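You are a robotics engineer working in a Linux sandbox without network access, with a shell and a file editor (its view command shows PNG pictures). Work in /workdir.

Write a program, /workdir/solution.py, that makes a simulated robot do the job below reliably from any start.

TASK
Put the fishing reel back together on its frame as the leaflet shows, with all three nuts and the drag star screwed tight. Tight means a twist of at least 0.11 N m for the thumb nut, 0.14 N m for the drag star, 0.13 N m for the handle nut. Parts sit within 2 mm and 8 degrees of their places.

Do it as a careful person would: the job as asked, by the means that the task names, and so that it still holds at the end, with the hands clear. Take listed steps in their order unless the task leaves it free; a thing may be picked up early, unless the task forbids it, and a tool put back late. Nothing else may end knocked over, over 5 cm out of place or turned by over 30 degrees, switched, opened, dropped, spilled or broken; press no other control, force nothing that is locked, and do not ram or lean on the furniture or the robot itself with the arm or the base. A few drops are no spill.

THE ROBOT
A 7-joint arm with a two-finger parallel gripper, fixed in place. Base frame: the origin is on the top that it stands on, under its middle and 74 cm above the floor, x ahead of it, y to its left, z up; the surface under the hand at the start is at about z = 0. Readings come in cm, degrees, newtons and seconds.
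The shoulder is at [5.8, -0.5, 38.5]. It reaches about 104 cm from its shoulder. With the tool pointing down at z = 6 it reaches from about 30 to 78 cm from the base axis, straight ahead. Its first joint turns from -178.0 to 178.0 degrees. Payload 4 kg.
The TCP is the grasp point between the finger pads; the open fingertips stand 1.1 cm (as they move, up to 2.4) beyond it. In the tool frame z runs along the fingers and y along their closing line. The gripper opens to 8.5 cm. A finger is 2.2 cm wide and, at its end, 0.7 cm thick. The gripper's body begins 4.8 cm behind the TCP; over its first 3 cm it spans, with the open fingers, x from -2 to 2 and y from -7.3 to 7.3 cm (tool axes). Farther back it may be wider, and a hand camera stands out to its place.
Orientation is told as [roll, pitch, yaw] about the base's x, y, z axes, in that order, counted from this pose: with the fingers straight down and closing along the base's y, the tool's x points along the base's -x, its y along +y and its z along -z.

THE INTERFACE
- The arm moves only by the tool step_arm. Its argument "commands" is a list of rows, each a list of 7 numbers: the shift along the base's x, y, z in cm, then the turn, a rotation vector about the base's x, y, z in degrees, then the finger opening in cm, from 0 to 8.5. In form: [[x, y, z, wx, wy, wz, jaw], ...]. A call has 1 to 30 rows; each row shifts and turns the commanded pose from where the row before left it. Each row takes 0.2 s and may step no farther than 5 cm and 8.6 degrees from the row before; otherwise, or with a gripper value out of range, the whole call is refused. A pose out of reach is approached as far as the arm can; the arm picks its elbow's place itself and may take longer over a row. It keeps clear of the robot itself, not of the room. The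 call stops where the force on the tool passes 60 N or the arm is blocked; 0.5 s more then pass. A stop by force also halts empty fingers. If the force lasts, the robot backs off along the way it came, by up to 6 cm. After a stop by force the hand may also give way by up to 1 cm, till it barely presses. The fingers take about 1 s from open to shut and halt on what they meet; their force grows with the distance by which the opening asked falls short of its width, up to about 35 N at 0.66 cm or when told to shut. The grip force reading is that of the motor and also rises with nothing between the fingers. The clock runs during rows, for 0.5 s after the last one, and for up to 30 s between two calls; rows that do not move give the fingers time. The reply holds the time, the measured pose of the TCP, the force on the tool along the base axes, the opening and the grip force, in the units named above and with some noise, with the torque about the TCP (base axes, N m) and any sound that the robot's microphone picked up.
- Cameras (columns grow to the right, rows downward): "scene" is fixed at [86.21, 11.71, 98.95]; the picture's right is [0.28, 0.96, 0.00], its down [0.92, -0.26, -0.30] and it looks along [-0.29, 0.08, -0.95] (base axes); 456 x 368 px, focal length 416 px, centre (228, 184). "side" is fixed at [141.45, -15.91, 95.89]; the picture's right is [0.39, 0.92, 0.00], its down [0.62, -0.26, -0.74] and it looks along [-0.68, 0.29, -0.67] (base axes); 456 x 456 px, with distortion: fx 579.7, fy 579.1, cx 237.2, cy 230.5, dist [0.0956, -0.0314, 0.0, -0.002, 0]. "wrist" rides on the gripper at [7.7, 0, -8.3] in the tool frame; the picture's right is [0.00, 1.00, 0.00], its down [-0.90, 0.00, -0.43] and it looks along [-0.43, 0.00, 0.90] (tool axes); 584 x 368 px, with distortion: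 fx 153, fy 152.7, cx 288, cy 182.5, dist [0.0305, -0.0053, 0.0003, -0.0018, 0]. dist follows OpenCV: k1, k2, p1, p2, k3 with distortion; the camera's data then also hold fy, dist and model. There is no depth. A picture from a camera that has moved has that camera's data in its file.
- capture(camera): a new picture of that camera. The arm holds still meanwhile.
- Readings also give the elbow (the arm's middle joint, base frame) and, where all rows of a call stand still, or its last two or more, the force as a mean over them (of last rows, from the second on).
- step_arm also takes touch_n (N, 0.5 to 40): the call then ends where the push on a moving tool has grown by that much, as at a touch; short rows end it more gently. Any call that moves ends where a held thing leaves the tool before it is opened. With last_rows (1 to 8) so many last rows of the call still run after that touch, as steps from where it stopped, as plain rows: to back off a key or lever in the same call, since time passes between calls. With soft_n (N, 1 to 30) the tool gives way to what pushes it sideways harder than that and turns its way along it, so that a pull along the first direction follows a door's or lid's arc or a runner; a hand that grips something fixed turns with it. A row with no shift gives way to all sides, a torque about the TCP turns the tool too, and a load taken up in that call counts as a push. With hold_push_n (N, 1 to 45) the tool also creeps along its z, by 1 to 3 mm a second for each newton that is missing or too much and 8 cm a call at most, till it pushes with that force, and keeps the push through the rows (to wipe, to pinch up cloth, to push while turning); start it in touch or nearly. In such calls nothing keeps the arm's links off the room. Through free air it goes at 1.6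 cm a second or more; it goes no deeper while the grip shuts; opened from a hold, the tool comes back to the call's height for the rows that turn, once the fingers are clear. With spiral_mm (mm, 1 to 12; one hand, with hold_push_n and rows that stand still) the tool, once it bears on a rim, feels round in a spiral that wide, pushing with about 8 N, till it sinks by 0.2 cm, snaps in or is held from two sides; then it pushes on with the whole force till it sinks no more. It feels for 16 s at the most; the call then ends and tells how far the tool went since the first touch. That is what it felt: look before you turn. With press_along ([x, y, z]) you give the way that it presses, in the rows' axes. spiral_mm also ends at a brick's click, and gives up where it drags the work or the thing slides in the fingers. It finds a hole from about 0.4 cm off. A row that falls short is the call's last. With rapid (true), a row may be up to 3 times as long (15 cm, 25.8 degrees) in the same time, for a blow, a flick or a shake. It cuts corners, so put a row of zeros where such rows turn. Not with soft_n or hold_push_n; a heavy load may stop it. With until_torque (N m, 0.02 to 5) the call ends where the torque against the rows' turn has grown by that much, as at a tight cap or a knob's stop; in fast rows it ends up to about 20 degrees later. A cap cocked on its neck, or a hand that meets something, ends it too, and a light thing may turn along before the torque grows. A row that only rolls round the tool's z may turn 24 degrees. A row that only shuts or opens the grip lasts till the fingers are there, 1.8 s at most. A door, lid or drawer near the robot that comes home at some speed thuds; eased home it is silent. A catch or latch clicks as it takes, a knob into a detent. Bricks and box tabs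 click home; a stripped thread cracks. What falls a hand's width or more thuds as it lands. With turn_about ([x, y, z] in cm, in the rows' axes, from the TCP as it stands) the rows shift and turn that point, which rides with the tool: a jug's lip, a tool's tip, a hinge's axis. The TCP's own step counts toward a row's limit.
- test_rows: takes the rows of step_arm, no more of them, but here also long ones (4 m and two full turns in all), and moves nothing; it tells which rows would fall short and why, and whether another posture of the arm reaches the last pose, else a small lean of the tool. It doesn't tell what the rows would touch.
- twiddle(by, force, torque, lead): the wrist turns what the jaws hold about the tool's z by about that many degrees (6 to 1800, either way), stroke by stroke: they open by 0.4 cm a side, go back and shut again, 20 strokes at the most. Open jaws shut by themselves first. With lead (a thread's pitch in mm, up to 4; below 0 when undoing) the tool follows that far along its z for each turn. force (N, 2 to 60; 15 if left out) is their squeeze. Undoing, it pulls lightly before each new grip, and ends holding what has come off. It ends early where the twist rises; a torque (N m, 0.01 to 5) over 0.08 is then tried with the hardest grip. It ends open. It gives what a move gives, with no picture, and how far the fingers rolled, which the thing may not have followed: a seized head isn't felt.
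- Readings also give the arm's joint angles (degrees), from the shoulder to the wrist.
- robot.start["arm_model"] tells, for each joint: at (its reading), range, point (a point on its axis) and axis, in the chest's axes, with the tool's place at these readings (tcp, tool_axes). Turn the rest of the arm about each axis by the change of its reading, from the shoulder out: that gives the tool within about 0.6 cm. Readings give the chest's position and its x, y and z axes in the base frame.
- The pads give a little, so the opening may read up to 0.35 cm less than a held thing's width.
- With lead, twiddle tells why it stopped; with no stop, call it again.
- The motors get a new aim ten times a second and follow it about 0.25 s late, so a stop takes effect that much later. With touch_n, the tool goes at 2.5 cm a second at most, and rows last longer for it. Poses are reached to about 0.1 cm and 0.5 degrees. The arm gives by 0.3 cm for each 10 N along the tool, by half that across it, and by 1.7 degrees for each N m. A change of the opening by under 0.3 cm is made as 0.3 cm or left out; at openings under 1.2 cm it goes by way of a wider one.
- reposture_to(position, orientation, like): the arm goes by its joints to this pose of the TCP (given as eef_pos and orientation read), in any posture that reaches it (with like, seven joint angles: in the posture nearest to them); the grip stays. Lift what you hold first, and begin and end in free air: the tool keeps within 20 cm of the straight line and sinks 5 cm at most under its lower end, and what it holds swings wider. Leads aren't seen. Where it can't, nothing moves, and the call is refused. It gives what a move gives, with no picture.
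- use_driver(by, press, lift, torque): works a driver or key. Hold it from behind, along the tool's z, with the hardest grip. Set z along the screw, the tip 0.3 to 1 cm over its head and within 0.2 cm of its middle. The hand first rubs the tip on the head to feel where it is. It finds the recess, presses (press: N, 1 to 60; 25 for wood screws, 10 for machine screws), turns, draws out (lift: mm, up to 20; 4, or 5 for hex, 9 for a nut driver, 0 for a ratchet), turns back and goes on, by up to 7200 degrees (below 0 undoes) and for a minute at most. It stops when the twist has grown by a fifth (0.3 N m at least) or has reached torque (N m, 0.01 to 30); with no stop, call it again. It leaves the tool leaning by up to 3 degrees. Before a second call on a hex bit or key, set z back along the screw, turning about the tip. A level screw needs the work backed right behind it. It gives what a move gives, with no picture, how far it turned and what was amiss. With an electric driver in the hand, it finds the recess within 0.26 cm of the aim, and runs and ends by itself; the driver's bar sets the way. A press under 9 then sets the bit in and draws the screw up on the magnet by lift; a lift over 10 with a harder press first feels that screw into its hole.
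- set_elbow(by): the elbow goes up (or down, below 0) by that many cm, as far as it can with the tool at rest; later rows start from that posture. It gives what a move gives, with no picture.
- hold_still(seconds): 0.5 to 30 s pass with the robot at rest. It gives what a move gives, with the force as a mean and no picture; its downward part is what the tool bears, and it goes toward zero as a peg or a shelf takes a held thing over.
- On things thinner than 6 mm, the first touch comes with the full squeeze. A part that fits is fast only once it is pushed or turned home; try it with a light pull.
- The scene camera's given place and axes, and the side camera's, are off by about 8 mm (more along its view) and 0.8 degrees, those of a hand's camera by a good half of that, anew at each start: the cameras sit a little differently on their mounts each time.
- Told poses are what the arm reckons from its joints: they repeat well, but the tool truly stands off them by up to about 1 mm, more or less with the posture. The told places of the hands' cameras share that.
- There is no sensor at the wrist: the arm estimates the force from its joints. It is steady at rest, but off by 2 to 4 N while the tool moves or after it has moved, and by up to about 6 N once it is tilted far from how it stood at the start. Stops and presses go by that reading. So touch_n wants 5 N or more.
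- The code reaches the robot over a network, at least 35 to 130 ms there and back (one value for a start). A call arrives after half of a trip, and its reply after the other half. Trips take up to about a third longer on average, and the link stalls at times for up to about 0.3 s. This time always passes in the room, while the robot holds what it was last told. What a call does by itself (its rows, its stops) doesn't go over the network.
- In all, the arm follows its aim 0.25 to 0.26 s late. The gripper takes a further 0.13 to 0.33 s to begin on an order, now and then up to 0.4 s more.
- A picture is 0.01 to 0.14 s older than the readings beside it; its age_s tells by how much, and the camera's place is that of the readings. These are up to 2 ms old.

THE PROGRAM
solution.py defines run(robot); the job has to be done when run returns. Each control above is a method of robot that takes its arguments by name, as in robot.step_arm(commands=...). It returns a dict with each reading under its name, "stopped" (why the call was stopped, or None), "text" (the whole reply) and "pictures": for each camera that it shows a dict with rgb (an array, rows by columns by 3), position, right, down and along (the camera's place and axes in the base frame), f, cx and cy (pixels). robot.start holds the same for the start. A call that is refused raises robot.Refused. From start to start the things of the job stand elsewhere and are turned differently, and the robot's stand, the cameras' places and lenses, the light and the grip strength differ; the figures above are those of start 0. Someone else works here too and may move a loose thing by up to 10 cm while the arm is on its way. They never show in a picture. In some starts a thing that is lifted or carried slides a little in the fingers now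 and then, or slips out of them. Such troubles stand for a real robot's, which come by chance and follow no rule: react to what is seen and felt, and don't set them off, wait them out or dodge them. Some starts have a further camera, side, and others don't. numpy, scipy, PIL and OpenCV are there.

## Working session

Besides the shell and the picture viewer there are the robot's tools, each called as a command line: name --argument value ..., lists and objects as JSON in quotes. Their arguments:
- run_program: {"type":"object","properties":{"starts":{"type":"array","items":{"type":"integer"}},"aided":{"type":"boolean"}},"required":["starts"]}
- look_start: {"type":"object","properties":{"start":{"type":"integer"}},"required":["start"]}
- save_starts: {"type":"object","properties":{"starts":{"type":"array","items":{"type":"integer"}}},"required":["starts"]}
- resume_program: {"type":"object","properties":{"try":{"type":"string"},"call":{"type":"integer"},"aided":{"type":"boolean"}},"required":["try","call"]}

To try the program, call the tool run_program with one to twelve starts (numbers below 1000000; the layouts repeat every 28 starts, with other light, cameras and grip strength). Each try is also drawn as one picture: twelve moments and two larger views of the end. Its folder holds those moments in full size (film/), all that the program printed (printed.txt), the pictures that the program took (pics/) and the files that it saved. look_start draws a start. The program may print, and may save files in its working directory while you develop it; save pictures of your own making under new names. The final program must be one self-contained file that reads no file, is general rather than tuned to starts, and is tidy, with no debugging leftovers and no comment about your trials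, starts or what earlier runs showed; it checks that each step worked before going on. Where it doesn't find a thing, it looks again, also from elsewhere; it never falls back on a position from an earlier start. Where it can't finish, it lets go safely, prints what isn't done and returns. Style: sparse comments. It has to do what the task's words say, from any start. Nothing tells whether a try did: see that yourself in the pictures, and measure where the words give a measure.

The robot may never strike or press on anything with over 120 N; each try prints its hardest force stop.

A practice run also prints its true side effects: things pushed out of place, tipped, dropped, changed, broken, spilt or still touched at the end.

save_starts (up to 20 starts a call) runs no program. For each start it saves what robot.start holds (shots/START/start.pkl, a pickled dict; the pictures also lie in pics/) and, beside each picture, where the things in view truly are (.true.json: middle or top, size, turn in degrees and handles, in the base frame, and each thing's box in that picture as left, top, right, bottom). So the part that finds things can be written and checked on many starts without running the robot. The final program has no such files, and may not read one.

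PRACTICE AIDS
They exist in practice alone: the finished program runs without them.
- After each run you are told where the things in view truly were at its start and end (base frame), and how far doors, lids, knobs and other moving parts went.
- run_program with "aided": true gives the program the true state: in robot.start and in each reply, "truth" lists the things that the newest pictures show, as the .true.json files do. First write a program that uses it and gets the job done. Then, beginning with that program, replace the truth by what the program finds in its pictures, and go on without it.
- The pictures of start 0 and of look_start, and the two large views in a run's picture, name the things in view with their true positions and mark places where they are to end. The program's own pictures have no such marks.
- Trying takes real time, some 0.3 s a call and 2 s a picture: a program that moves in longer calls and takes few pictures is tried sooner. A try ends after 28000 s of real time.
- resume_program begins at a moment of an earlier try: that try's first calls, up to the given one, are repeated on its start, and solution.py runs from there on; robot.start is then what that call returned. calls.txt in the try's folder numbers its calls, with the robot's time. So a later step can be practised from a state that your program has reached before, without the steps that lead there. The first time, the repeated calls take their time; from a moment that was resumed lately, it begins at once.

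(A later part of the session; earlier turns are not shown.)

```bash
cd /workdir; cat src/h_job.py
```

```text
# ---------------------------------------------------------------- the job

TILTS = 0, -8, 8, -16, 16, -24, 24, -30, 30, -38, 38, -45, 45, -52, 52, -60, 60, -75, 75, -90, 90
STEEPEST = 30       # a part taken with the hand tilted more than this is set down and taken anew
HOVER = 1.2
PLAY = .45
SHIFTS = (0, 0, 0), (.12, 0, .7), (-.06, .1, -.7), (-.06, -.1, 0)


@dataclass
class Grasp:
    """The tool's pose in the part's axes, and whether the part may go to its seat so."""
    hold: np.ndarray
    width: float
    opening: float
    direct: bool


def back(tool, by):
    return tool @ pose((0, 0, -by))


def crowding(room):
    return 6 * max(0, 1 - room) ** 2


def holds(thing, grip):
    """Poses of the tool in the thing's axes for this grip, each with its cost."""
    flip, tip = spin((180 * grip.under, 0, 0)), fingertip(grip.width)
    tilts, shifts = [tilt for tilt in TILTS if abs(tilt) <= grip.steepest], (0, -.35, .35, -.7, .7)
    for side, tilt in itertools.product(grip.sides, tilts):
        axes = flip @ pointing(side, tilt)
        world = thing.pose[:3, :3] @ axes
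        if slant(world) > 61 or abs(world[2, 1]) > .35:
            continue
        for shift in shifts[:5 if 1 < grip.width < 4 else 3]:
            corner = grip.place + flip @ rz(side)[:, 0] * (shift - np.sign(tilt) * max(0, 1.1 - abs(tilt) / 30))
            hold = pose(corner + axes @ (1.1 * np.sign(tilt), 0, -tip), axes)
            tips = corners([(-1.1, -grip.width / 2, tip), (1.1, grip.width / 2, tip)])
            sunk = max(0, -.05 - apply(thing.pose @ hold, tips)[:, 2].min())
            if sunk < .75:
                lever = abs(grip.place @ rz(side)[:, 0])
                cost = max(abs(tilt), slant(world)) / 10 + bool(tilt) + 3 * abs(shift) + 3 * sunk + .8 * lever
                yield shifted(hold, thing.pose[2, :3] * sunk), cost


def stances(kind, hold):
    """The poses over the origin in which the hand can set down what it holds so, the upright one first."""
    squared = flat(0, 0, -wrap(heading(hold[:3, 1]), 180))
    options = [kind.resting(0)] + [kind.resting(lean) @ squared @ flat(0, 0, half)
                                   for lean in kind.leans if 80 < lean < 110 for half in (0, 180)]
    boxes = hand_boxes(2.)
    return [rest for rest in options if slant(rest @ hold) < 61 and abs((rest @ hold)[2, 1]) < .1
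            and lowest(boxes[2:], rest @ hold) > .3 and lowest(boxes[:2], rest @ hold) > -.45]


class Job(Bench):
    def grasps(self, thing):
        """The ways to take hold of a thing, the best first."""
        kind, options, bearing = thing.kind, [], self.arm.bearing(thing.middle)
        for grip in kind.grips:
            for hold, cost in holds(thing, grip):
                direct = grip is kind.grips[0] and slant(hold) < STEEPEST + 1
                turn = wrap(heading((thing.pose @ hold)[:3, 0]) - bearing)
                cost += abs(turn) / 180 + 5 * (not direct) + 4 * (grip is not kind.grips[0]) + 4 * (slant(hold) > 61)
                options += [(cost + extra, Grasp(hold, grip.width, grip.width + 2 * gap, direct))
                            for gap, extra in ((.55, 0), (.3, 1))]
        others, good = self.obstacles(thing), []
        nearby = others[np.linalg.norm(others - thing.middle, axis=1) < 40]
        for cost, grasp in sorted(options, key=lambda option: option[0]):
            if len(good) > 11 and cost > sorted(good)[11][0] or good and cost > min(good)[0] + 3:
                break
            path = [back(thing.pose @ grasp.hold, by) for by in (0, 1.5, 3, 4.5)]
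            if all(self.arm.free(tool, .12, opening=grasp.opening, obstacles=nearby) for tool in path[::3]):
                room = min(self.arm.clearance(tool, grasp.opening, obstacles=nearby) for tool in path)
                rests = stances(kind, grasp.hold)
                if room > .12 and rests and self.arm.clearance(path[0], grasp.opening, obstacles=thing.cloud) > .05:
                    good.append((cost + crowding(room) + 4 * (not upright(rests[0])), len(good), grasp))
        return [grasp for *_, grasp in sorted(good)]

    def placing(self, thing, hold, goals, lift, margin):
        """The best of these poses of the thing for the hand that brings it down from that much higher."""
        others, opening, options = self.obstacles(thing), thing.kind.grips[0].width + .8, []
        for goal in goals:
            path = [raised(goal, by) @ hold for by in np.linspace(.3, lift, 4)]
            if all(self.arm.free(tool, margin, opening=opening, obstacles=others) for tool in path):
                room = min(self.arm.clearance(tool, opening, obstacles=others) for tool in path)
                roll = self.arm.solve(path[0])[6]
                options.append((crowding(room) + abs(roll - self.arm.joints[6]) / 900 + (abs(roll) > 165), goal))
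        return min(options, key=lambda option: option[0])[1] if options else None

    def seating(self, thing, seat, hold, margin):
        """The pose in which the thing comes to rest on its seat, turned so as to suit the hand."""
        yaws = range(0, 360, seat.kind.symmetry if seat.kind.symmetry > 90 else 15)
        goals = [self.frame @ flat(*seat.place[:2], yaw, seat.rest) for yaw in yaws]
        return self.placing(thing, hold, goals, seat.entry + HOVER - seat.rest, margin)

    def sighting(self, thing, held, moves=None):
        """The pose in the tool's axes at which a picture shows the thing in the hand."""
        view = self.picture()
        tag('hand', thing.kind.name, self.arm.tool @ held)
        where = fit([view], thing.kind, self.arm.tool @ held, moves, (1.5, 1.2, 1) + (BLUR,) * 4)
        return inverse(self.arm.tool) @ where

    def close_on(self, thing, grasp):
        """Comes in from behind the grasp and grips the thing."""
        tool = thing.pose @ grasp.hold
        self.arm.settle(back(tool, 4))
        self.arm.touch(tool, 1.)
        if distance(self.arm.tool, tool) > .35 or abs(self.arm.grip(0) - grasp.width) > .45:
            self.arm.grip(grasp.opening)
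            self.arm.move(back(self.arm.aim, 4), 1.)
            raise Trouble(f'the grip missed the {thing.kind.name}')
        held = inverse(self.arm.tool) @ thing.pose
        seen = self.sighting(thing, held)
        log('gripped', thing.kind.name, self.arm.width, displacement(thing.kind, held, seen))
        pushed = displacement(thing.kind, held, seen) > .3
        slack = max(0, thing.cloud[:, 2].max() - lowest(hand_boxes(self.arm.width)[:2], self.arm.tool))
        self.arm.load = Load(seen if pushed else held, seen, bounds(thing.kind.cloud), self.arm.width, slack)
        thing.pose = None

    def take(self, thing, seat):
        """Picks the thing up, and tells whether it can go to its seat as it is held."""
        above = self.locate(thing)
        grasps = self.grasps(thing)
        if not grasps:
            raise Trouble(f'there is no way to take hold of the {thing.kind.name}')
        grasp = next((g for g in grasps if g.direct and self.seating(thing, seat, g.hold, -.05) is not None), None)
        direct, grasp = grasp is not None, grasp or grasps[0]
        log('grasp', thing.kind.name, 'direct', direct, 'tilt', slant(grasp.hold), slant(thing.pose @ grasp.hold), 'opening', grasp.opening, 'of', len(grasps), 'r', self.arm.reach(thing.middle))
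        self.arm.grip(grasp.opening)
        self.travel(back(thing.pose @ grasp.hold, 4.5))
        expected, view = thing.pose, self.picture()
        tag('pre', thing.kind.name, thing.pose)
        if not self.confirm(thing, [view, above]) or apart(thing.pose, expected) > .3:
            raise Trouble(f'the {thing.kind.name} has moved')
        self.close_on(thing, grasp)
        self.arm.move(raised(self.arm.aim, 1.2), .6)
        return direct

    def release(self, thing, where, opening):
        self.arm.load, thing.pose = None, where
        self.arm.grip(opening)
        self.arm.move(raised(self.arm.aim, 1.), 1.)

    def above(self, goal):
        """How far the thing in the hand is above this pose."""
        return (self.arm.tool @ self.arm.load.held)[2, 3] - goal[2, 3]

    def lower(self, goal):
        self.arm.touch(raised(self.arm.aim, -self.above(goal) - .4), .4)

    def set_down(self, thing):
        """Stands the thing, or else lays it, on a free spot of the table that the hand reaches well."""
        hold, here, others = inverse(self.arm.load.held), self.arm.tool[:3, 3], self.obstacles()
        spots = [spot for spot in self.spots if -50 < self.arm.bearing(spot) < 70
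                 and np.linalg.norm((others - spot)[:, :2], axis=1).min() > thing.kind.radius + 4]
        spots.sort(key=lambda spot: np.linalg.norm(spot - here) + 3 * max(0, abs(self.arm.reach(spot) - 48) - 8))
        for rest, spot in itertools.product(stances(thing.kind, hold), spots[:40:2]):
            goal = self.placing(thing, hold, [flat(*spot[:2], yaw) @ rest for yaw in range(0, 360, 15)],
                                2 + self.arm.load.slack, .05)
            if goal is not None:
                log('STAGE', thing.kind.name, spot, goal[2, 2])
                self.travel(raised(goal, 2 + self.arm.load.slack) @ hold)
                self.lower(goal)
                thing.unsure = True
                return self.release(thing, goal, self.arm.width + 1.1)
        raise Impasse(f'there is no free spot on the table for the {thing.kind.name}')

    def sag(self, thing):
        """How far the thing has slid down in the fingers since it was taken."""
        load, tool = self.arm.load, self.arm.tool
        moves = [(*UP, 0, 0, 0), (*tool[:3, 1], 0, 0, 0)] + TURN * bool(thing.kind.symmetry)
        seen = self.sighting(thing, load.seen, moves)
        log('slide', thing.kind.name, displacement(thing.kind, seen, load.seen), tool[2, :3] @ (seen - load.seen)[:3, 3], self.arm.width - load.width)
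        return tool[2, :3] @ (load.seen - seen)[:3, 3]

    def ease(self, goal):
        """Works the cover's bearing onto the end of the spool's shaft."""
        for _ in range(3):
            self.arm.wiggle()
            log('eased', self.above(goal))
            if self.above(goal) < 0:
                break

    def push_home(self, thing, goal):
        """Lowers the thing to its place, feeling for the hole where it catches, and lets go of it there."""
        start, play = self.arm.aim @ self.arm.load.held, PLAY + max(0, -thing.kind.grips[0].place[2])
        for shift in SHIFTS[:1] if thing.kind is PLATE else SHIFTS:       # a miss tilts the plate in the grip
            hover = start @ flat(*shift) @ inverse(self.arm.load.held)
            self.arm.settle(hover)
            self.lower(goal)
            log('foot', thing.kind.name, self.above(goal))
            if self.above(goal) > play:
                self.arm.feel_round(4)
                self.lower(goal)
                log('SPIRAL', thing.kind.name, self.above(goal), apart(self.arm.tool, hover))
            if self.above(goal) <= play and apart(self.arm.tool, hover) < .55:
                if thing.kind is COVER:
                    self.ease(goal)
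                return self.release(thing, goal, self.arm.width + .85)
            self.arm.move(raised(self.arm.aim, hover[2, 3] - self.arm.aim[2, 3]), 1.)
        raise Trouble(f'the {thing.kind.name} did not go on')

    def insert(self, thing, seat):
        """Brings the thing in the hand to where it rests on its seat."""
        load = self.arm.load
        goal = self.seating(thing, seat, inverse(load.held), -.3)
        if goal is None:
            raise Trouble(f'the hand cannot bring the {thing.kind.name} to its seat')
        hover = raised(goal, seat.entry + HOVER - seat.rest) @ inverse(load.held)
        try:
            self.travel(hover)
            sag = self.sag(thing)
            if (sag > .25 or abs(self.arm.width - load.width) > .15) and thing.retaken < 2:
                thing.retaken += 1
                raise Trouble(f'the {thing.kind.name} slid in the fingers')
            if sag > .15:
                load.held = shifted(load.held, self.arm.tool[2, :3] * -sag)
            self.push_home(thing, goal)
        except Slip:
            if apart(self.arm.tool, hover) > 4 or not self.catch(thing, seat, goal, load):
                raise
        thing.fitted = True

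    def catch(self, thing, seat, goal, load):
        """Tells whether a part that fell over its seat went onto it, and pushes it home if it hangs on the way."""
        here, grasp = self.arm.tool[:3, 3], Grasp(inverse(load.held), load.width, load.width + 1.1, True)
        self.arm.grip(grasp.opening)
        options = [[Thing(thing.kind, raised(goal, by))] for by in np.arange(0, seat.entry - seat.rest + .3, .5)]
        found = likeliest(self.inspect(goal[:3, 3]), self.reel(), [[]] + options)
        thing.pose, thing.last_seen = found[0].pose if found else None, here
        if found and distance(thing.pose, goal) > .1:
            self.travel(back(thing.pose @ grasp.hold, 4.5))
            self.close_on(thing, grasp)
            self.push_home(thing, goal)
        return bool(found)

    def tighten(self, thing, seat):
        """Screws a nut down from where it rests till the twist rises."""
        grip, depth = thing.kind.grips[0], seat.rest - seat.place[2]
        needed, height = 3600 * depth / seat.lead, .55 * (thing.kind.face - .6) + fingertip(grip.width)
        tools = [thing.pose @ pose(UP * height, pointing(side)) for side in grip.sides]
        tools = [tool for tool in tools if (joints := self.arm.solve(tool)) is not None and abs(joints[6]) < 160]
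        tool = min(tools, key=lambda tool: np.linalg.norm(spin_of(tool[:3, :3] @ self.arm.tool[:3, :3].T)))
        self.arm.grip(grip.width + 1)
        self.arm.move(raised(self.arm.aim, 3))
        self.travel(raised(tool, 4.5))
        self.arm.settle(raised(tool, 2.5))
        self.arm.touch(tool, 1.)
        for _ in range(8):
            self.arm.settle(pose(thing.pose[:3, 3] + UP * height, pointing(heading(self.arm.tool[:3, 0]))))
            turned, twist = self.arm.twiddle(720, 1.6 * seat.tight, seat.lead)
            thing.turned += turned
            thing.pose[2, 3] = seat.rest - depth * min(1, thing.turned / needed)
            log('twiddled', seat.kind.name, self.arm.tool[2, 3] - height, thing.turned, twist)
            if twist > 1.1 * seat.tight and thing.turned > .7 * needed:
                return self.arm.move(raised(self.arm.aim, 4), 1.)
        raise Impasse(f'the {thing.kind.name} did not screw tight')

    def complete(self, thing, seat):
        """Fits one part, starting over when a step fails."""
        reason = f'the {thing.kind.name} could not be held so as to fit it'
        for _ in range(12):
            try:
                if self.arm.load:
                    self.set_down(thing)
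                if not thing.fitted and self.take(thing, seat):
                    self.insert(thing, seat)
                if thing.fitted:
                    return self.tighten(thing, seat) if seat.tight else None
            except Slip:
                log('SLIP', thing.kind.name, self.arm.tool[:3, 3])
                self.lose(thing, self.arm.tool[:3, 3])
            except (Trouble, self.robot.Refused) as trouble:
                log('TROUBLE', trouble)
                thing.unsure, reason = True, trouble
        raise Impasse(reason)

    def check_handle(self):
        handle = next(thing for thing in self.things if thing.kind is HANDLE)
        views = self.inspect(handle.pose[:3, 3])
        guesses = [handle.pose @ flat(0, 0, turn) for turn in range(-90, 90, 15)]
        masks = [view.clear for view in views]
        where = ranked(views, masks, HANDLE, [fit(views[:1], HANDLE, guess, TURN) for guess in guesses])[0]
        log('HANDLE', wrap(heading(where[:3, 0]) - heading(self.frame[:3, 0]), 180), rating(views, masks, HANDLE, where))

    def withdraw(self, thing):
        """Sets down what the hand may still hold and takes the hand clear."""
        for _ in range(3):
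            with suppress(Trouble, Impasse, self.robot.Refused):
                if self.arm.load:
                    self.set_down(thing)
        self.arm.load = None
        with suppress(Trouble, self.robot.Refused):
            self.arm.grip(self.arm.width + 1)
            self.arm.move(raised(self.arm.aim, np.clip(30 - self.arm.aim[2, 3], 0, 10)), 2.)


def run(robot):
    job, thing, done = Job(robot), None, 0
    try:
        job.prepare()
        for thing, seat in zip(job.things, SEATS):
            job.complete(thing, seat)
            done += 1
            log('DONE', seat.kind.name)
        job.check_handle()
        print('The reel is assembled, with its nuts and the drag star tight.')
    except (Trouble, Impasse, robot.Refused) as reason:
        print(f'Stopped: {reason}. Not done: {", ".join(seat.kind.name for seat in SEATS[done:]) or "the handle"}.')
    job.withdraw(thing)
```

```bash
cd /workdir; cat dev/build.sh dev/devtail.py dev/m_main.py dev/m_drop.py dev/ed.py dev/load.py dev/t_drops.py dev/show.sh; ls runs | tail -30; df -h /workdir | tail -1
```

```text
#!/bin/bash
# build.sh MAIN : development build
cd /workdir; cat src/[a-y]_*.py | sed 's/^def run(robot)/def real_run(robot)/' > solution.py; cat dev/devtail.py dev/$1 >> solution.py; python -m py_compile solution.py

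# ======== development harness (not part of the final program)
import pickle as _pk, time as _tm, traceback as _tb
np.set_printoptions(precision=2, suppress=True, linewidth=200)
_LOG = open('log.txt', 'w'); _T0 = _tm.time(); _REC = []; _NOW = [0., 0]; _TRUTH = []
def log(*a):
    print(f'[{_NOW[0]:.0f}s #{_NOW[1]} p{len(_REC)} r{_tm.time()-_T0:.0f}]', *[round(float(x), 3) if isinstance(x, (float, np.floating)) else x for x in a], file=_LOG, flush=True)
def tag(*a):
    if _REC: _REC[-1].setdefault('tags', []).append(a)
_SKIP = ('t:','eef_pos','orientation','force','wrist_torque','gripper_w','grip_force','joint','elbow','chest')
class Proxy:
    def __init__(s, robot):
        s._r = robot; s.start = robot.start; s.Refused = robot.Refused; s.last = robot.start
        _TRUTH[:] = robot.start.get('truth', [])
    def __getattr__(s, name):
        f = getattr(s._r, name)
        def call(**k):
            try: r = f(**k)
            except s._r.Refused as e:
                log('   .', name, 'REFUSED', str(e)[:200]); raise
            _NOW[1] += 1
            if 't' in r: _NOW[0] = r['t']
            if name == 'capture':
                p = dict(r['pictures'][k['camera']]); p['rgb'] = cv2.imencode('.png', p['rgb'])[1]
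                _REC.append(dict(pic=p, truth=r.get('truth'), width=s.last['gripper_width'], call=_NOW[1], joints=s.last['joint angles']))
                _TRUTH[:] = r.get('truth') or []
            elif 'eef_pos' in r:
                s.last = r
                if name == 'twiddle' and not hasattr(Proxy, 'told'): Proxy.told = 1; log('KEYS', list(r))
                t = [l for l in r['text'].split('\n') if not l.startswith(_SKIP)]
                o = {a: b for a, b in k.items() if a not in ('commands', 'position', 'orientation', 'like')}
                log('   .', name[:4], len(k.get('commands', ())), o or '', 'p', r['eef_pos'], 'o', r['orientation'], 'F', r['force'], 'w', r['gripper_width'], 'g', r['grip_force'], 'q', [round(x) for x in r['joint angles']], t or '')
            return r
        return call
def run(robot):
    try: dev_main(Proxy(robot))
    except Exception:
        log(_tb.format_exc()); print('EXC', _tb.format_exc()[-300:])
    finally:
        _pk.dump(dict(rec=_REC, start={k: v for k, v in robot.start.items()}, extra=globals().get('EXTRA')), open('rec.pkl', 'wb'))

EXTRA = {}
_ff = Job.find_frame
def _find_frame(job):
    views = _ff(job); EXTRA.update(lens=job.lens, mount=job.mount, frame=job.frame, leaflet=job.leaflet); return views
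Job.find_frame = _find_frame
def dev_main(robot):
    real_run(robot)

EXTRA = {}
def T(name, near):
    ts = [t for t in _TRUTH if t['name'] == name]
    return min(ts, key=lambda t: np.linalg.norm(np.subtract(t['centre'], near))) if ts else None
def dev_main(robot):
    job = Job(robot); arm = job.arm; job.prepare()
    EXTRA.update(lens=job.lens, mount=job.mount, frame=job.frame, leaflet=job.leaflet, drops=[])
    rng = np.random.default_rng(int(abs(job.frame[0, 3]) * 1000) + SEED)
    st = dict(inject=False, intact=True)
    real_travel = arm.travel
    def travel(goal):
        if not (st['inject'] and arm.load and goal[2, 3] > 12 and apart(goal, job.frame) < 9): return real_travel(goal)
        st['inject'] = False
        length, out, legs = arm.route(goal, dict(opening=min(arm.width, 8.5), load=arm.load))
        rows = arm.rows(arm.aim, out, 3.) if length else []; joints = arm.solve(out, False); at = out
        for spot, end in legs:
            path = [at] + [tool for _, _, tool in arm.sweep(joints, end)[1:-1]] + [spot]
            rows += [row for a, b in zip(path, path[1:]) for row in arm.rows(a, b, 2.5)]; at, joints = spot, end
        rows += arm.rows(at, goal, 2.5)
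        lengths = np.cumsum([np.linalg.norm(r[:3]) for r in rows]); k = int(np.searchsorted(lengths, rng.uniform(0, lengths[-1])))
        rows = rows[:k + 3]
        for row in rows[max(0, k - 1):]: row[6] = min(8.5, arm.width + .6)
        rows += [[0, 0, 0, 0, 0, 0, rows[-1][6]]] * 2
        load = arm.load; arm.load = None
        for first in range(0, len(rows), 30): arm.note(robot.step_arm(commands=rows[first:first + 30]))
        arm.aim = arm.tool; thing = st['thing']; here = arm.tool[:3, 3].copy()
        # record views of where it truly is
        known = [(t.kind.name, t.pose, t.fitted) for t in job.things]; n0 = len(_REC)
        arm.grip(3.); job.picture(); ts = [t for t in _TRUTH if t['name'] == thing.kind.name and not any(o.kind is thing.kind and o.pose is not None and apart(o.pose, pose(t['centre'])) < .4 for o in job.things)]
        t = ts[0] if ts else None; back_to = arm.aim
        if t is not None and t['centre'][2] > -1:
            c = np.array(t['centre']); local = apply(inverse(job.frame), c)
            log('DROP', thing.kind.name, 'share', k / len(lengths), 'from', apply(inverse(job.frame), here), 'at', local, 'z', c[2], 'tilt', t['tilt'], 'away', np.linalg.norm((c - here)[:2]), 'intact', st['intact'])
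        else: log('DROP', thing.kind.name, 'unseen', 'from', apply(inverse(job.frame), here))
        EXTRA['drops'].append(dict(name=thing.kind.name, known=known, first=n0, here=here, truth=t))
        raise Slip('injected')
    arm.travel = travel
    first = int(rng.integers(0, 5)) * (rng.random() < .6)
    for n, (thing, seat) in enumerate(zip(job.things, SEATS)):
        st.update(inject=n >= first, thing=thing); t0 = _NOW[0]; count = len(EXTRA['drops'])
        if seat.tight and seat.kind is not STAR: seat = replace(seat, tight=0.)
        if not st['intact']:
            real_insert = Job.insert
            def insert(thing, seat):
                if st['inject']: return real_insert(job, thing, seat)
                job.set_down(thing); raise StopIteration
            job.insert = insert; seat = replace(seat, tight=0.)
        try:
            job.complete(thing, seat); result = 'OK'
        except StopIteration: result = 'OK-held'
        except Impasse as e:
            result = 'FAIL ' + str(e); st['intact'] = st['intact'] and seat.kind in (THUMB_NUT, PINION); job.withdraw(thing)
            if len(EXTRA['drops']) > count:
                arm.floor = SAFE_HEIGHT; d = EXTRA['drops'][-1]; d['close'] = len(_REC)
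                t = d['truth'] or next((t for r in _REC[::-1][:25] for t in r['truth'] or [] if t['name'] == thing.kind.name), None)
                if t is not None and t['centre'][2] > -1:
                    for turn in (90, 0, -90):
                        with suppress(Trouble, robot.Refused):
                            b = arm.bearing(np.array(t['centre'])); job.look(np.array(t['centre']) + rz(b + turn) @ (5, 0, 0), 19, b + turn)
                    t = T(thing.kind.name, t['centre']); log('LEFT', t)
                arm.floor = 0.
            thing.pose = None; thing.kind = replace(thing.kind, grips=()); job.things.remove(thing); job.things.insert(n, Thing(SCREW, pose((0, 0, 0))))
        if len(EXTRA['drops']) > count: EXTRA['drops'][-1].update(result=result, last=len(_REC))
        log('RESULT', seat.kind.name, result, 'dt', _NOW[0] - t0)
    print('done')
SEED = 0
def edit(path,*pairs):
    s=open(path).read()
    for a,b in pairs:
        assert a in s,(path,a)
        s=s.replace(a,b)
    open(path,'w').write(s)
def between(path,a,b,new):
    s=open(path).read(); i=s.index(a); j=s.index(b,i) if b else len(s)
    open(path,'w').write(s[:i]+new+s[j:])
import sys,pickle,json,time,glob,os
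for f in sorted(glob.glob('/workdir/src/[a-y]_*.py')): exec(compile(open(f).read(),f,'exec'))
sys.path.insert(0,'/workdir/dev')
from v import tile
np.set_printoptions(precision=3,suppress=True,linewidth=180)
def start(i): return pickle.load(open(f'/workdir/shots/{i}/start.pkl','rb'))
class Fake:
    def __init__(s,i): s.start=start(i)
def tool_of(r): return pose(r['eef_pos'],Rotation.from_euler('xyz',r['orientation'],degrees=True).as_matrix()@TOOL_DOWN)
def bgr(c): return np.ascontiguousarray(np.clip(c*np.array([112,138,148]),0,255).astype('u1')[...,::-1])
def zoom(v,c,half,k,img=None):
    im=bgr(v.colour if img is None else img); M=np.array([[k,0,-k*(c[0]-half)],[0,k,-k*(c[1]-half)]],float)
    return cv2.warpAffine(im,M,(int(2*half*k),int(2*half*k)),flags=cv2.INTER_CUBIC),lambda uv:((uv-(np.array(c)-half))*k)
def poly(im,pts,col=(0,255,0)): cv2.polylines(im,[(np.asarray(pts)*16).round().astype('i4')],True,col,1,cv2.LINE_AA,4)
def log(*a): print(*a)
def tag(*a): pass
KINDS={k.name: k for k in (SPOOL, PLATE, PINION, GEAR, WASHER, SLEEVE, COVER, THUMB_NUT, STAR, HANDLE, HANDLE_NUT, BLOCK, PEG)}
def true_pose(t):
    w = flat(*t['centre'][:2], t['yaw'], t['foot_top_z'][0])
    return w @ flat(0, .4) if t['name'] in ('bridge plate','side cover') else w
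class Run:
        d=pickle.load(open(f'/workdir/runs/{path}/rec.pkl','rb')); s.rec=d['rec']; s.start=d['start']; s.x=d['extra']; s.path=path
        s.lens=inverse(tool_of(s.start))@View(s.start['pictures']['wrist']).told
    def view(s,i):
        r=s.rec[i]; p=dict(r['pic']); p['rgb']=cv2.imdecode(p['rgb'],1)
        v=View(p,s.x.get('mount',np.zeros(6)),s.lens,r['width']); v.truth=r['truth']; v.tags=r.get('tags',[]); v.index=i
        return v
    def tagged(s,t,name=None): return [i for i,r in enumerate(s.rec) if any(g[0]==t and (name is None or g[1]==name) for g in r.get('tags',[]))]
DATA=[f'012_start{i}' for i in (0,2,3,4,7,9,11,16,22,24,26,27)]

D13=[f'013_start{i}' for i in (1,5,6,8,10,12,13,14,15,17,19,26)]
def truth_of(v,k,near):
    ts=[t for t in v.truth or [] if t['name']==k.name]
    if not ts: return None
    t=min(ts,key=lambda t:np.linalg.norm(true_pose(t)[:3,3]-near[:3,3])); return true_pose(t),t
D14=[f'014_start{i}' for i in (1,8,11,12,19,20,21,23,25,18,3,7)]
import re,glob,sys,collections
rows=collections.defaultdict(list)
for f in sorted(glob.glob('runs/%s_*/log.txt'%sys.argv[1])):
    d=None; tr=[]; left=''
    for l in open(f):
        m=re.search(r'\] DROP (.*?) (share (\S+) from \[(.*?)\] at \[(.*?)\] z (\S+) tilt (\S+) away (\S+) intact (\S+)|unseen)',l)
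        if m: d=m; tr=[]; left=''
        elif '] TROUBLE' in l: tr.append('T')
        elif '] STAGE' in l: tr.append('s')
        elif '] SEEK' in l: tr.append('?')
        elif '] LEFT' in l:
            q=re.search(r"'centre': (\[.*?\]).*'tilt': (\d+)",l); left=' L%s t%s'%(q[1].split()[-1],q[2]) if q else ''
        elif '] RESULT' in l and d:
            res=re.sub(r' dt.*','',l.split('RESULT '+d[1]+' ')[1].strip()); res=res.replace('the '+d[1],'').replace('FAIL ','F:').replace('  ',' ')[:22]
            if d[3]:
                fr=[float(x) for x in d[4].split()]; at=[float(x) for x in d[5].split()]
                rows[d[1]].append('%2s h%2.0f r%2.0f at(%3.0f,%3.0f) z%4.1f t%3s a%2.0f %s %s %s%s'%(f.split('start')[1].split('/')[0],fr[2],(fr[0]**2+fr[1]**2)**.5,at[0],at[1],at[2],d[7],float(d[8]),d[9][0],''.join(tr)[:8],res,left))
            else: rows[d[1]].append('%2s unseen %s %s%s'%(f.split('start')[1].split('/')[0],''.join(tr)[:8],res,left))
            d=None
for k,v in rows.items():
    print(k,sum('OK' in x for x in v),'/',len(v)); print('\n'.join(x for x in v if len(sys.argv)<3 or 'OK' not in x))
#!/bin/bash
# show.sh RUN NAME NTH [LINES]
awk -v n="$3" -v pat="] DROP $2" 'index($0,pat){c++; if(c==n)f=1} f{print} f&&/\] RESULT/{exit}' /workdir/runs/$1/log.txt | grep -v "   \. " | sed -E 's/ r[0-9]+\]/]/; s/^\[[0-9]+s /[/; s/(thumb|drag|main|paddle|side|bridge|line) //g; s/ +/ /g' | cut -c1-130 | head -${4:-14}
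016_start25
016_start26
016_start3
016_start4
016_start7
016_start9
017_start0
017_start1
017_start14
017_start17
017_start18
017_start21
017_start23
017_start25
017_start3
017_start5
017_start6
017_start8
018_start10
018_start11
018_start12
018_start13
018_start15
018_start16
018_start2
018_start20
018_start24
018_start4
018_start7
018_start9
/dev/vda        252G  8.4G   73G  11% /
```

```bash
cd /workdir; python dev/t_drops.py 018 x; cat dev/t_odd.py; cat dev/t_slips.py
```

```text
line spool 7 / 8
13 h27 r 2 at( 20, 18) z 3.9 t 19 a26 T ? F: was not found L3.9] t19
bridge plate 6 / 9
11 h29 r 2 at(  4, 14) z 3.1 t111 a16 T ?T? F: was not found L3.1] t111
20 h18 r 3 at(  1, -0) z15.0 t 17 a 3 T ? F: was not found L11.2] t17
 9 h20 r11 at( -7, 10) z 4.7 t 14 a 2 T ?TTTTTTT F:the grip missed  L4.7] t15
pinion 7 / 11
12 h21 r 0 at( -2,  1) z 9.6 t 90 a 2 T ? F: was not found L9.6] t90
15 h20 r 0 at( -1,  3) z 9.6 t  0 a 4 T ? F: was not found L9.6] t0
24 h26 r 2 at( -3,  1) z 9.6 t  0 a 1 T ? F: was not found L9.6] t0
 9 h29 r 1 at(  1,  0) z 8.9 t  0 a 1 F ? F: was not found L8.9] t0
main gear 10 / 12
 2 h18 r 7 at( -4, 14) z 1.7 t 90 a12 T ? F: was not found L1.7] t90
 9 h19 r 3 at( -2,-16) z 0.5 t180 a14 F ?TTTTTTT F:the grip missed  L0.5] t180
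drag washer 8 / 11
12 h14 r15 at(-20,  5) z 1.6 t180 a 6 T ? F: was not found L1.6] t180
20 unseen ?TTTTTTT F: has moved
 7 h21 r 3 at( -2, -1) z 9.6 t 25 a 3 T ? F: was not found L9.6] t25
drag sleeve 7 / 11
10 h22 r 3 at( -2, -1) z10.3 t137 a 2 T ??TT?T? F: was not found L10.3] t137
 2 h23 r 2 at( 12, -2) z 1.0 t105 a11 F ?s?sssss F: could not be held s L1.0] t105
 7 h26 r 3 at(-42,-18) z 1.4 t  0 a43 F ? F: was not found L1.4] t0
 9 h12 r12 at(  8, -7) z 1.0 t107 a 4 F ?TTTTTTT F:there is no way to t L1.0] t107
side cover 7 / 12
11 h23 r 7 at( 10, 20) z 2.1 t170 a15 F ?? F: was not found L2.1] t170
12 h30 r 3 at( -0, -4) z11.6 t 72 a 3 F ? F: was not found L11.7] t70
13 h22 r 8 at( 10,  4) z 3.0 t 15 a 3 F ?TTTTTTT F:the grip missed  L3.0] t15
16 h23 r 8 at(  7,  9) z 3.0 t 14 a 3 T ?TTTTTTT F:the grip missed  L2.9] t13
 7 h16 r24 at( 25,  7) z 2.3 t  6 a 2 F ?TTTTTTT F:the grip missed  L2.3] t6
thumb nut 13 / 24
11 h27 r 2 at(  3, -1) z 4.1 t105 a 5 F T?? F: was not found L4.1] t105
12 h25 r 2 at(  2,  1) z 9.7 t  0 a 4 F ? F: was not found L9.7] t0
12 h 9 r39 at( 43,-15) z 0.9 t 90 a 7 F ?TTTTTTT F:there is no way to t L0.9] t90
13 h17 r 4 at(  5,-19) z 1.0 t101 a21 F ?TTT?TTT F: has moved L0.9] t90
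16 h24 r 4 at(-15, -2) z 0.9 t 90 a11 F ?TTTTTTT F:no clear way for the L0.9] t90
 2 h17 r 5 at(  6, 19) z 0.9 t 90 a18 F ?TTTTTTT F:there is no way to t L0.9] t90
 2 h17 r 4 at(  6, 20) z 0.9 t 90 a20 F ?TTTTTTT F:there is no way to t L0.9] t90
20 unseen ?T?TTTTs F:the grip missed 
20 unseen ???TTTTT F:there is no way to t
24 h21 r 4 at( -1,  2) z12.2 t 90 a 3 T ?TT?TTTT F:the grip missed  L12.2] t89
 7 h14 r 8 at(-23, -5) z 0.9 t 90 a17 F ??????TT F:the grip missed  L0.9] t90
drag star 9 / 11
11 h19 r 3 at( -5, -8) z 2.1 t 90 a 7 F ?TTTTTTT F:the grip missed  L2.1] t90
24 h21 r 3 at(  3, -2) z11.8 t  0 a 3 T ? F: was not found L11.8] t0
paddle handle 9 / 11
16 unseen ?T?TTTTT F: has moved
 9 h10 r31 at( 33,  1) z 0.9 t 88 a 4 F ?TTs?TTT F: has moved L0.9] t88
handle nut 11 / 11

exec(open('/workdir/dev/load.py').read())
ims=[]
for p in sorted(glob.glob('/workdir/runs/018_start*/rec.pkl')):
    r=Run(p.split('/')[-2])
    for d in r.x['drops']:
        if 'close' in d and d['last']>d['close']:
            v=r.view(d['close']+min(1,d['last']-d['close']-1)); ts=[t for t in v.truth or [] if t['name']==d['name']]
            if not ts: continue
            t=min(ts,key=lambda t:np.linalg.norm(v.project(t['centre'])-v.centre)); c=np.array(t['centre'])
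            if c[2]<1.2 and d['name']!='side cover': continue
            half=max(30,int(v.scale(c)*(KINDS[d['name']].radius+2.5))); im,f=zoom(v,v.project(c),half,100/half)
            cv2.circle(im,(100,100),3,(0,255,0),1); cv2.putText(im,f"{r.path[9:]} {d['name'][-6:]} z{c[2]} t{t['tilt']}",(2,12),0,.42,(255,255,255),1); ims.append(cv2.resize(im,(200,200)))
print(len(ims)); ims+= [0*ims[0]]*(-len(ims)%6)
cv2.imwrite('/workdir/pics/m.png',np.vstack([np.hstack(ims[i:i+6]) for i in range(0,len(ims),6)]))
import re,glob
import numpy as np
for f in sorted(glob.glob('runs/01[4-9]_*/log.txt')+glob.glob('runs/02*/log.txt')):
    L=open(f).read().split('\n'); t0=None; p=None; n=0
    for l in L:
        m=re.match(r'\[(\d+)s',l)
        if not m: continue
        t=int(m[1]); mp=re.search(r'\. (\w+) .*? p \[(\S+), (\S+), (\S+)\]',l)
        if mp: p=np.array([float(x) for x in mp.groups()[1:]]); last=mp[1]; n+=1
        if '] gripped' in l: t0,p0,n=t,p,0; name=l.split('gripped')[1][:14]
        if '] SLIP' in l and t0: print(f.split('/')[1],name,'dt',t-t0,'calls',n,last,'dz %.1f'%(p[2]-p0[2]),'dxy %.1f'%np.linalg.norm((p-p0)[:2]))
```

```bash
cd /workdir; python dev/t_slips.py; ls runs | cut -c1-3 | uniq -c | tr '\n' ' '; ls runs/015_start9 2>/dev/null || ls runs/015*| head -20
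```

```text
015_start19  line spool 0. dt 3 calls 3 repo dz 4.2 dxy 0.1
015_start19  main gear 3.4 dt 3 calls 2 step dz 10.3 dxy 0.0
015_start19  main gear 3.5 dt 2 calls 2 step dz 10.3 dxy 0.1
016_start0  bridge plate  dt 88 calls 21 repo dz -3.2 dxy 21.0
016_start0  bridge plate  dt 2 calls 1 step dz 5.9 dxy 0.1
016_start26  drag sleeve 1 dt 6 calls 3 repo dz 13.9 dxy 7.8
017_start0  bridge plate  dt 6 calls 3 repo dz 20.4 dxy 20.4
017_start14  drag sleeve 1 dt 6 calls 3 repo dz 12.2 dxy 6.6
017_start14  side cover 1. dt 3 calls 1 step dz 8.0 dxy 0.1
018_start10  line spool 0. dt 6 calls 3 step dz 12.3 dxy 6.0
018_start10  bridge plate  dt 8 calls 3 step dz 14.1 dxy 17.3
018_start10  pinion 1.55 0 dt 19 calls 7 repo dz 13.0 dxy 28.6
018_start10  main gear 3.4 dt 5 calls 3 step dz 8.5 dxy 2.2
018_start10  drag washer 2 dt 8 calls 3 step dz 13.5 dxy 20.1
018_start10  drag sleeve 1 dt 20 calls 7 repo dz 13.8 dxy 16.4
018_start10  side cover 1. dt 21 calls 8 repo dz 10.7 dxy 19.1
018_start10  thumb nut 1.8 dt 19 calls 8 repo dz 15.8 dxy 43.6
018_start10  thumb nut 1.7 dt 14 calls 7 repo dz 15.9 dxy 19.4
018_start10  drag star 4.1 dt 9 calls 3 step dz 18.8 dxy 21.3
018_start10  paddle handle dt 6 calls 3 step dz 13.9 dxy 10.1
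018_start10  handle nut 2. dt 15 calls 7 repo dz 19.1 dxy 19.2
018_start11  bridge plate  dt 25 calls 8 repo dz 11.5 dxy 26.8
018_start11  pinion 1.48 0 dt 6 calls 3 step dz 9.4 dxy 3.4
018_start11  pinion 1.44 0 dt 15 calls 6 step dz -0.1 dxy 28.0
018_start11  main gear 3.4 dt 5 calls 3 step dz 5.5 dxy 1.2
018_start11  drag washer 2 dt 5 calls 3 step dz 5.1 dxy 2.9
018_start11  drag sleeve 1 dt 5 calls 3 step dz 8.1 dxy 6.4
018_start11  side cover 1. dt 6 calls 3 step dz 17.2 dxy 9.2
018_start11  thumb nut 1.7 dt 16 calls 7 repo dz 16.0 dxy 16.4
018_start11  drag star 4.1 dt 14 calls 7 repo dz 17.7 dxy 26.7
018_start11  paddle handle dt 14 calls 7 repo dz 18.1 dxy 38.6
018_start12  line spool 0. dt 5 calls 3 step dz 8.0 dxy 0.0
018_start12  bridge plate  dt 9 calls 3 step dz 19.9 dxy 20.3
018_start12  bridge plate  dt 3 calls 2 step dz 10.2 dxy 0.0
018_start12  pinion 1.55 0 dt 14 calls 8 repo dz 13.1 dxy 5.7
018_start12  main gear 3.4 dt 21 calls 8 repo dz 13.1 dxy 18.7
018_start12  drag washer 2 dt 6 calls 3 step dz 10.2 dxy 14.9
018_start12  drag sleeve 1 dt 6 calls 3 step dz 6.5 dxy 3.7
018_start12  side cover 1. dt 20 calls 7 repo dz 10.6 dxy 26.8
018_start12  thumb nut 1.7 dt 15 calls 7 repo dz 15.8 dxy 33.8
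018_start12  thumb nut 1.7 dt 5 calls 3 step dz 6.1 dxy 5.0
018_start12  drag star 4.1 dt 6 calls 3 step dz 17.2 dxy 9.0
018_start12  paddle handle dt 8 calls 3 step dz 12.0 dxy 12.4
018_start13  line spool 0. dt 15 calls 8 repo dz 0.6 dxy 12.1
018_start13  bridge plate  dt 19 calls 8 repo dz 11.4 dxy 26.7
018_start13  pinion 1.53 0 dt 4 calls 3 step dz 5.0 dxy 2.6
018_start13  main gear 3.5 dt 4 calls 3 step dz 8.0 dxy 2.9
018_start13  drag washer 2 dt 6 calls 3 step dz 10.8 dxy 12.5
018_start13  drag sleeve 1 dt 6 calls 3 step dz 6.0 dxy 2.0
018_start13  side cover 1. dt 6 calls 3 step dz 16.7 dxy 15.7
018_start13  thumb nut 1.7 dt 13 calls 7 repo dz 15.9 dxy 22.9
018_start13  thumb nut 1.8 dt 6 calls 3 step dz 15.0 dxy 8.3
018_start13  drag star 4.1 dt 6 calls 3 step dz 9.4 dxy 11.0
018_start13  paddle handle dt 4 calls 3 step dz 7.6 dxy 1.3
018_start13  handle nut 2. dt 5 calls 3 step dz 9.3 dxy 2.1
018_start15  line spool 0. dt 5 calls 3 step dz 10.8 dxy 2.8
018_start15  bridge plate  dt 32 calls 9 repo dz 11.4 dxy 26.1
018_start15  pinion 1.55 0 dt 15 calls 8 repo dz 13.1 dxy 11.9
018_start15  main gear 3.5 dt 19 calls 8 repo dz 13.2 dxy 6.6
018_start15  drag sleeve 1 dt 7 calls 3 step dz 12.5 dxy 12.3
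018_start15  side cover 1. dt 21 calls 8 repo dz 10.6 dxy 34.1
018_start15  thumb nut 1.7 dt 14 calls 7 repo dz 16.0 dxy 1.6
018_start15  drag star 4.1 dt 7 calls 3 step dz 12.5 dxy 6.7
018_start15  paddle handle dt 8 calls 3 step dz 18.1 dxy 16.5
018_start16  pinion 1.52 0 dt 8 calls 3 step dz 11.7 dxy 16.3
018_start16  drag washer 2 dt 7 calls 3 step dz 10.2 dxy 17.4
018_start16  drag sleeve 1 dt 6 calls 3 step dz 6.6 dxy 1.3
018_start16  side cover 1. dt 6 calls 3 step dz 18.0 dxy 7.7
018_start16  thumb nut 1.7 dt 14 calls 7 repo dz 15.9 dxy 4.5
018_start16  thumb nut 1.7 dt 9 calls 3 step dz 15.4 dxy 18.7
018_start16  drag star 4.1 dt 5 calls 3 step dz 10.1 dxy 6.8
018_start16  paddle handle dt 9 calls 3 step dz 21.8 dxy 28.8
018_start16  handle nut 2. dt 10 calls 3 step dz 17.5 dxy 20.8
018_start2  pinion 1.56 0 dt 5 calls 3 step dz 14.8 dxy 6.0
018_start2  main gear 3.5 dt 7 calls 3 step dz 15.7 dxy 8.6
018_start2  drag washer 2 dt 8 calls 3 step dz 12.6 dxy 24.9
018_start2  drag sleeve 1 dt 17 calls 7 repo dz 13.6 dxy 35.1
018_start2  drag sleeve 1 dt 2 calls 2 step dz 2.0 dxy 0.0
018_start2  side cover 1. dt 4 calls 3 step dz 5.9 dxy 2.2
018_start2  thumb nut 1.8 dt 13 calls 7 repo dz 15.9 dxy 18.9
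018_start2  thumb nut 1.8 dt 14 calls 7 repo dz 15.9 dxy 16.9
018_start2  drag star 4.1 dt 5 calls 3 step dz 5.6 dxy 2.8
018_start2  paddle handle dt 18 calls 7 repo dz 17.8 dxy 44.8
018_start2  handle nut 2. dt 14 calls 7 repo dz 19.1 dxy 29.1
018_start20  line spool 0. dt 5 calls 3 step dz 5.9 dxy 2.1
018_start20  bridge plate  dt 25 calls 8 repo dz 11.4 dxy 3.0
018_start20  pinion 1.57 0 dt 14 calls 7 repo dz 13.0 dxy 23.3
018_start20  main gear 3.5 dt 16 calls 7 repo dz 13.1 dxy 23.9
018_start20  drag washer 2 dt 6 calls 3 step dz 11.1 dxy 14.3
018_start20  side cover 1. dt 6 calls 3 step dz 5.9 dxy 2.4
018_start20  thumb nut 1.7 dt 13 calls 7 repo dz 15.9 dxy 16.6
018_start20  thumb nut 1.7 dt 6 calls 3 step dz 8.9 dxy 14.3
018_start20  drag star 4.1 dt 6 calls 3 step dz 10.1 dxy 14.9
018_start20  handle nut 2. dt 5 calls 3 step dz 8.0 dxy 2.7
018_start24  line spool 0. dt 6 calls 3 step dz 17.3 dxy 17.9
018_start24  bridge plate  dt 6 calls 3 step dz 10.2 dxy 0.1
018_start24  pinion 1.56 0 dt 22 calls 8 repo dz 13.1 dxy 16.0
018_start24  main gear 3.5 dt 5 calls 3 step dz 9.7 dxy 9.6
018_start24  drag washer 2 dt 5 calls 3 step dz 8.3 dxy 6.0
018_start24  drag sleeve 1 dt 6 calls 3 step dz 16.5 dxy 4.7
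018_start24  side cover 1. dt 4 calls 3 step dz 13.2 dxy 0.0
018_start24  thumb nut 1.7 dt 18 calls 7 repo dz 15.9 dxy 39.7
018_start24  thumb nut 1.7 dt 9 calls 3 step dz 14.3 dxy 19.1
018_start24  drag star 4.1 dt 17 calls 7 repo dz 17.8 dxy 49.1
018_start24  paddle handle dt 5 calls 3 step dz 7.3 dxy 1.3
018_start24  handle nut 2. dt 7 calls 3 step dz 17.7 dxy 12.9
018_start4  line spool 0. dt 4 calls 3 step dz 8.6 dxy 5.9
018_start4  bridge plate  dt 6 calls 3 step dz 14.4 dxy 12.3
018_start4  pinion 1.48 0 dt 5 calls 3 step dz 8.3 dxy 2.8
018_start4  main gear 3.5 dt 9 calls 3 step dz 15.4 dxy 26.6
018_start4  drag washer 2 dt 5 calls 3 step dz 5.6 dxy 2.3
018_start4  drag sleeve 1 dt 14 calls 7 repo dz 13.7 dxy 22.5
018_start4  drag sleeve 1 dt 27 calls 4 step dz 5.0 dxy 3.7
018_start4  thumb nut 1.8 dt 15 calls 7 repo dz 16.0 dxy 23.4
018_start4  thumb nut 1.5 dt 1 calls 1 step dz -0.1 dxy 0.1
018_start4  thumb nut 1.7 dt 4 calls 3 repo dz 4.2 dxy 0.0
018_start4  thumb nut 1.8 dt 8 calls 3 step dz 16.0 dxy 22.0
018_start4  drag star 4.1 dt 5 calls 3 step dz 7.0 dxy 2.5
018_start4  paddle handle dt 5 calls 3 step dz 16.7 dxy 17.0
018_start4  handle nut 2. dt 19 calls 8 repo dz 18.9 dxy 1.3
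018_start7  main gear 3.3 dt 5 calls 3 step dz 9.2 dxy 10.0
018_start7  drag washer 2 dt 16 calls 7 repo dz 12.8 dxy 17.4
018_start7  drag sleeve 1 dt 15 calls 7 repo dz 13.7 dxy 11.2
018_start7  side cover 1. dt 9 calls 3 step dz 11.2 dxy 13.8
018_start7  thumb nut 1.7 dt 18 calls 8 repo dz 15.8 dxy 5.4
018_start7  thumb nut 1.6 dt 1 calls 1 step dz 0.9 dxy 0.1
018_start7  thumb nut 1.7 dt 2 calls 1 step dz 1.3 dxy 0.0
018_start7  thumb nut 1.5 dt 1 calls 1 step dz 0.8 dxy 0.1
018_start7  thumb nut 1.5 dt 1 calls 1 step dz 1.0 dxy 0.1
018_start7  thumb nut 1.6 dt 1 calls 1 step dz 0.9 dxy 0.1
018_start7  thumb nut 1.7 dt 7 calls 3 step dz 8.5 dxy 9.2
018_start7  paddle handle dt 22 calls 7 repo dz 18.1 dxy 52.2
018_start7  handle nut 2. dt 5 calls 3 step dz 10.5 dxy 5.9
018_start9  line spool 0. dt 5 calls 3 step dz 8.8 dxy 2.9
018_start9  bridge plate  dt 5 calls 3 step dz 16.2 dxy 0.1
018_start9  pinion 1.57 0 dt 16 calls 7 repo dz 12.9 dxy 15.3
018_start9  main gear 3.5 dt 20 calls 8 repo dz 13.2 dxy 26.1
018_start9  drag washer 2 dt 6 calls 3 step dz 7.8 dxy 13.0
018_start9  drag sleeve 1 dt 6 calls 3 step dz 9.3 dxy 4.9
018_start9  side cover 1. dt 5 calls 3 step dz 8.3 dxy 1.3
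018_start9  thumb nut 1.7 dt 5 calls 3 step dz 14.4 dxy 6.4
018_start9  drag star 4.1 dt 18 calls 7 repo dz 17.8 dxy 38.3
018_start9  paddle handle dt 5 calls 3 step dz 7.7 dxy 0.8
018_start9  paddle handle dt 13 calls 5 step dz 1.0 dxy 70.0
018_start9  handle nut 2. dt 8 calls 3 step dz 14.7 dxy 17.0
      1 002       1 004       2 005       1 006       1 007       1 008       1 009       1 010       1 011      12 012      12 013      12 014      12 015      12 016      12 017      12 018 runs/015_start0:
calls.txt
film
film.png
log.txt
pics
printed.txt
rec.pkl
solution.py

runs/015_start1:
calls.txt
film
film.png
log.txt
pics
printed.txt
rec.pkl
solution.py
```

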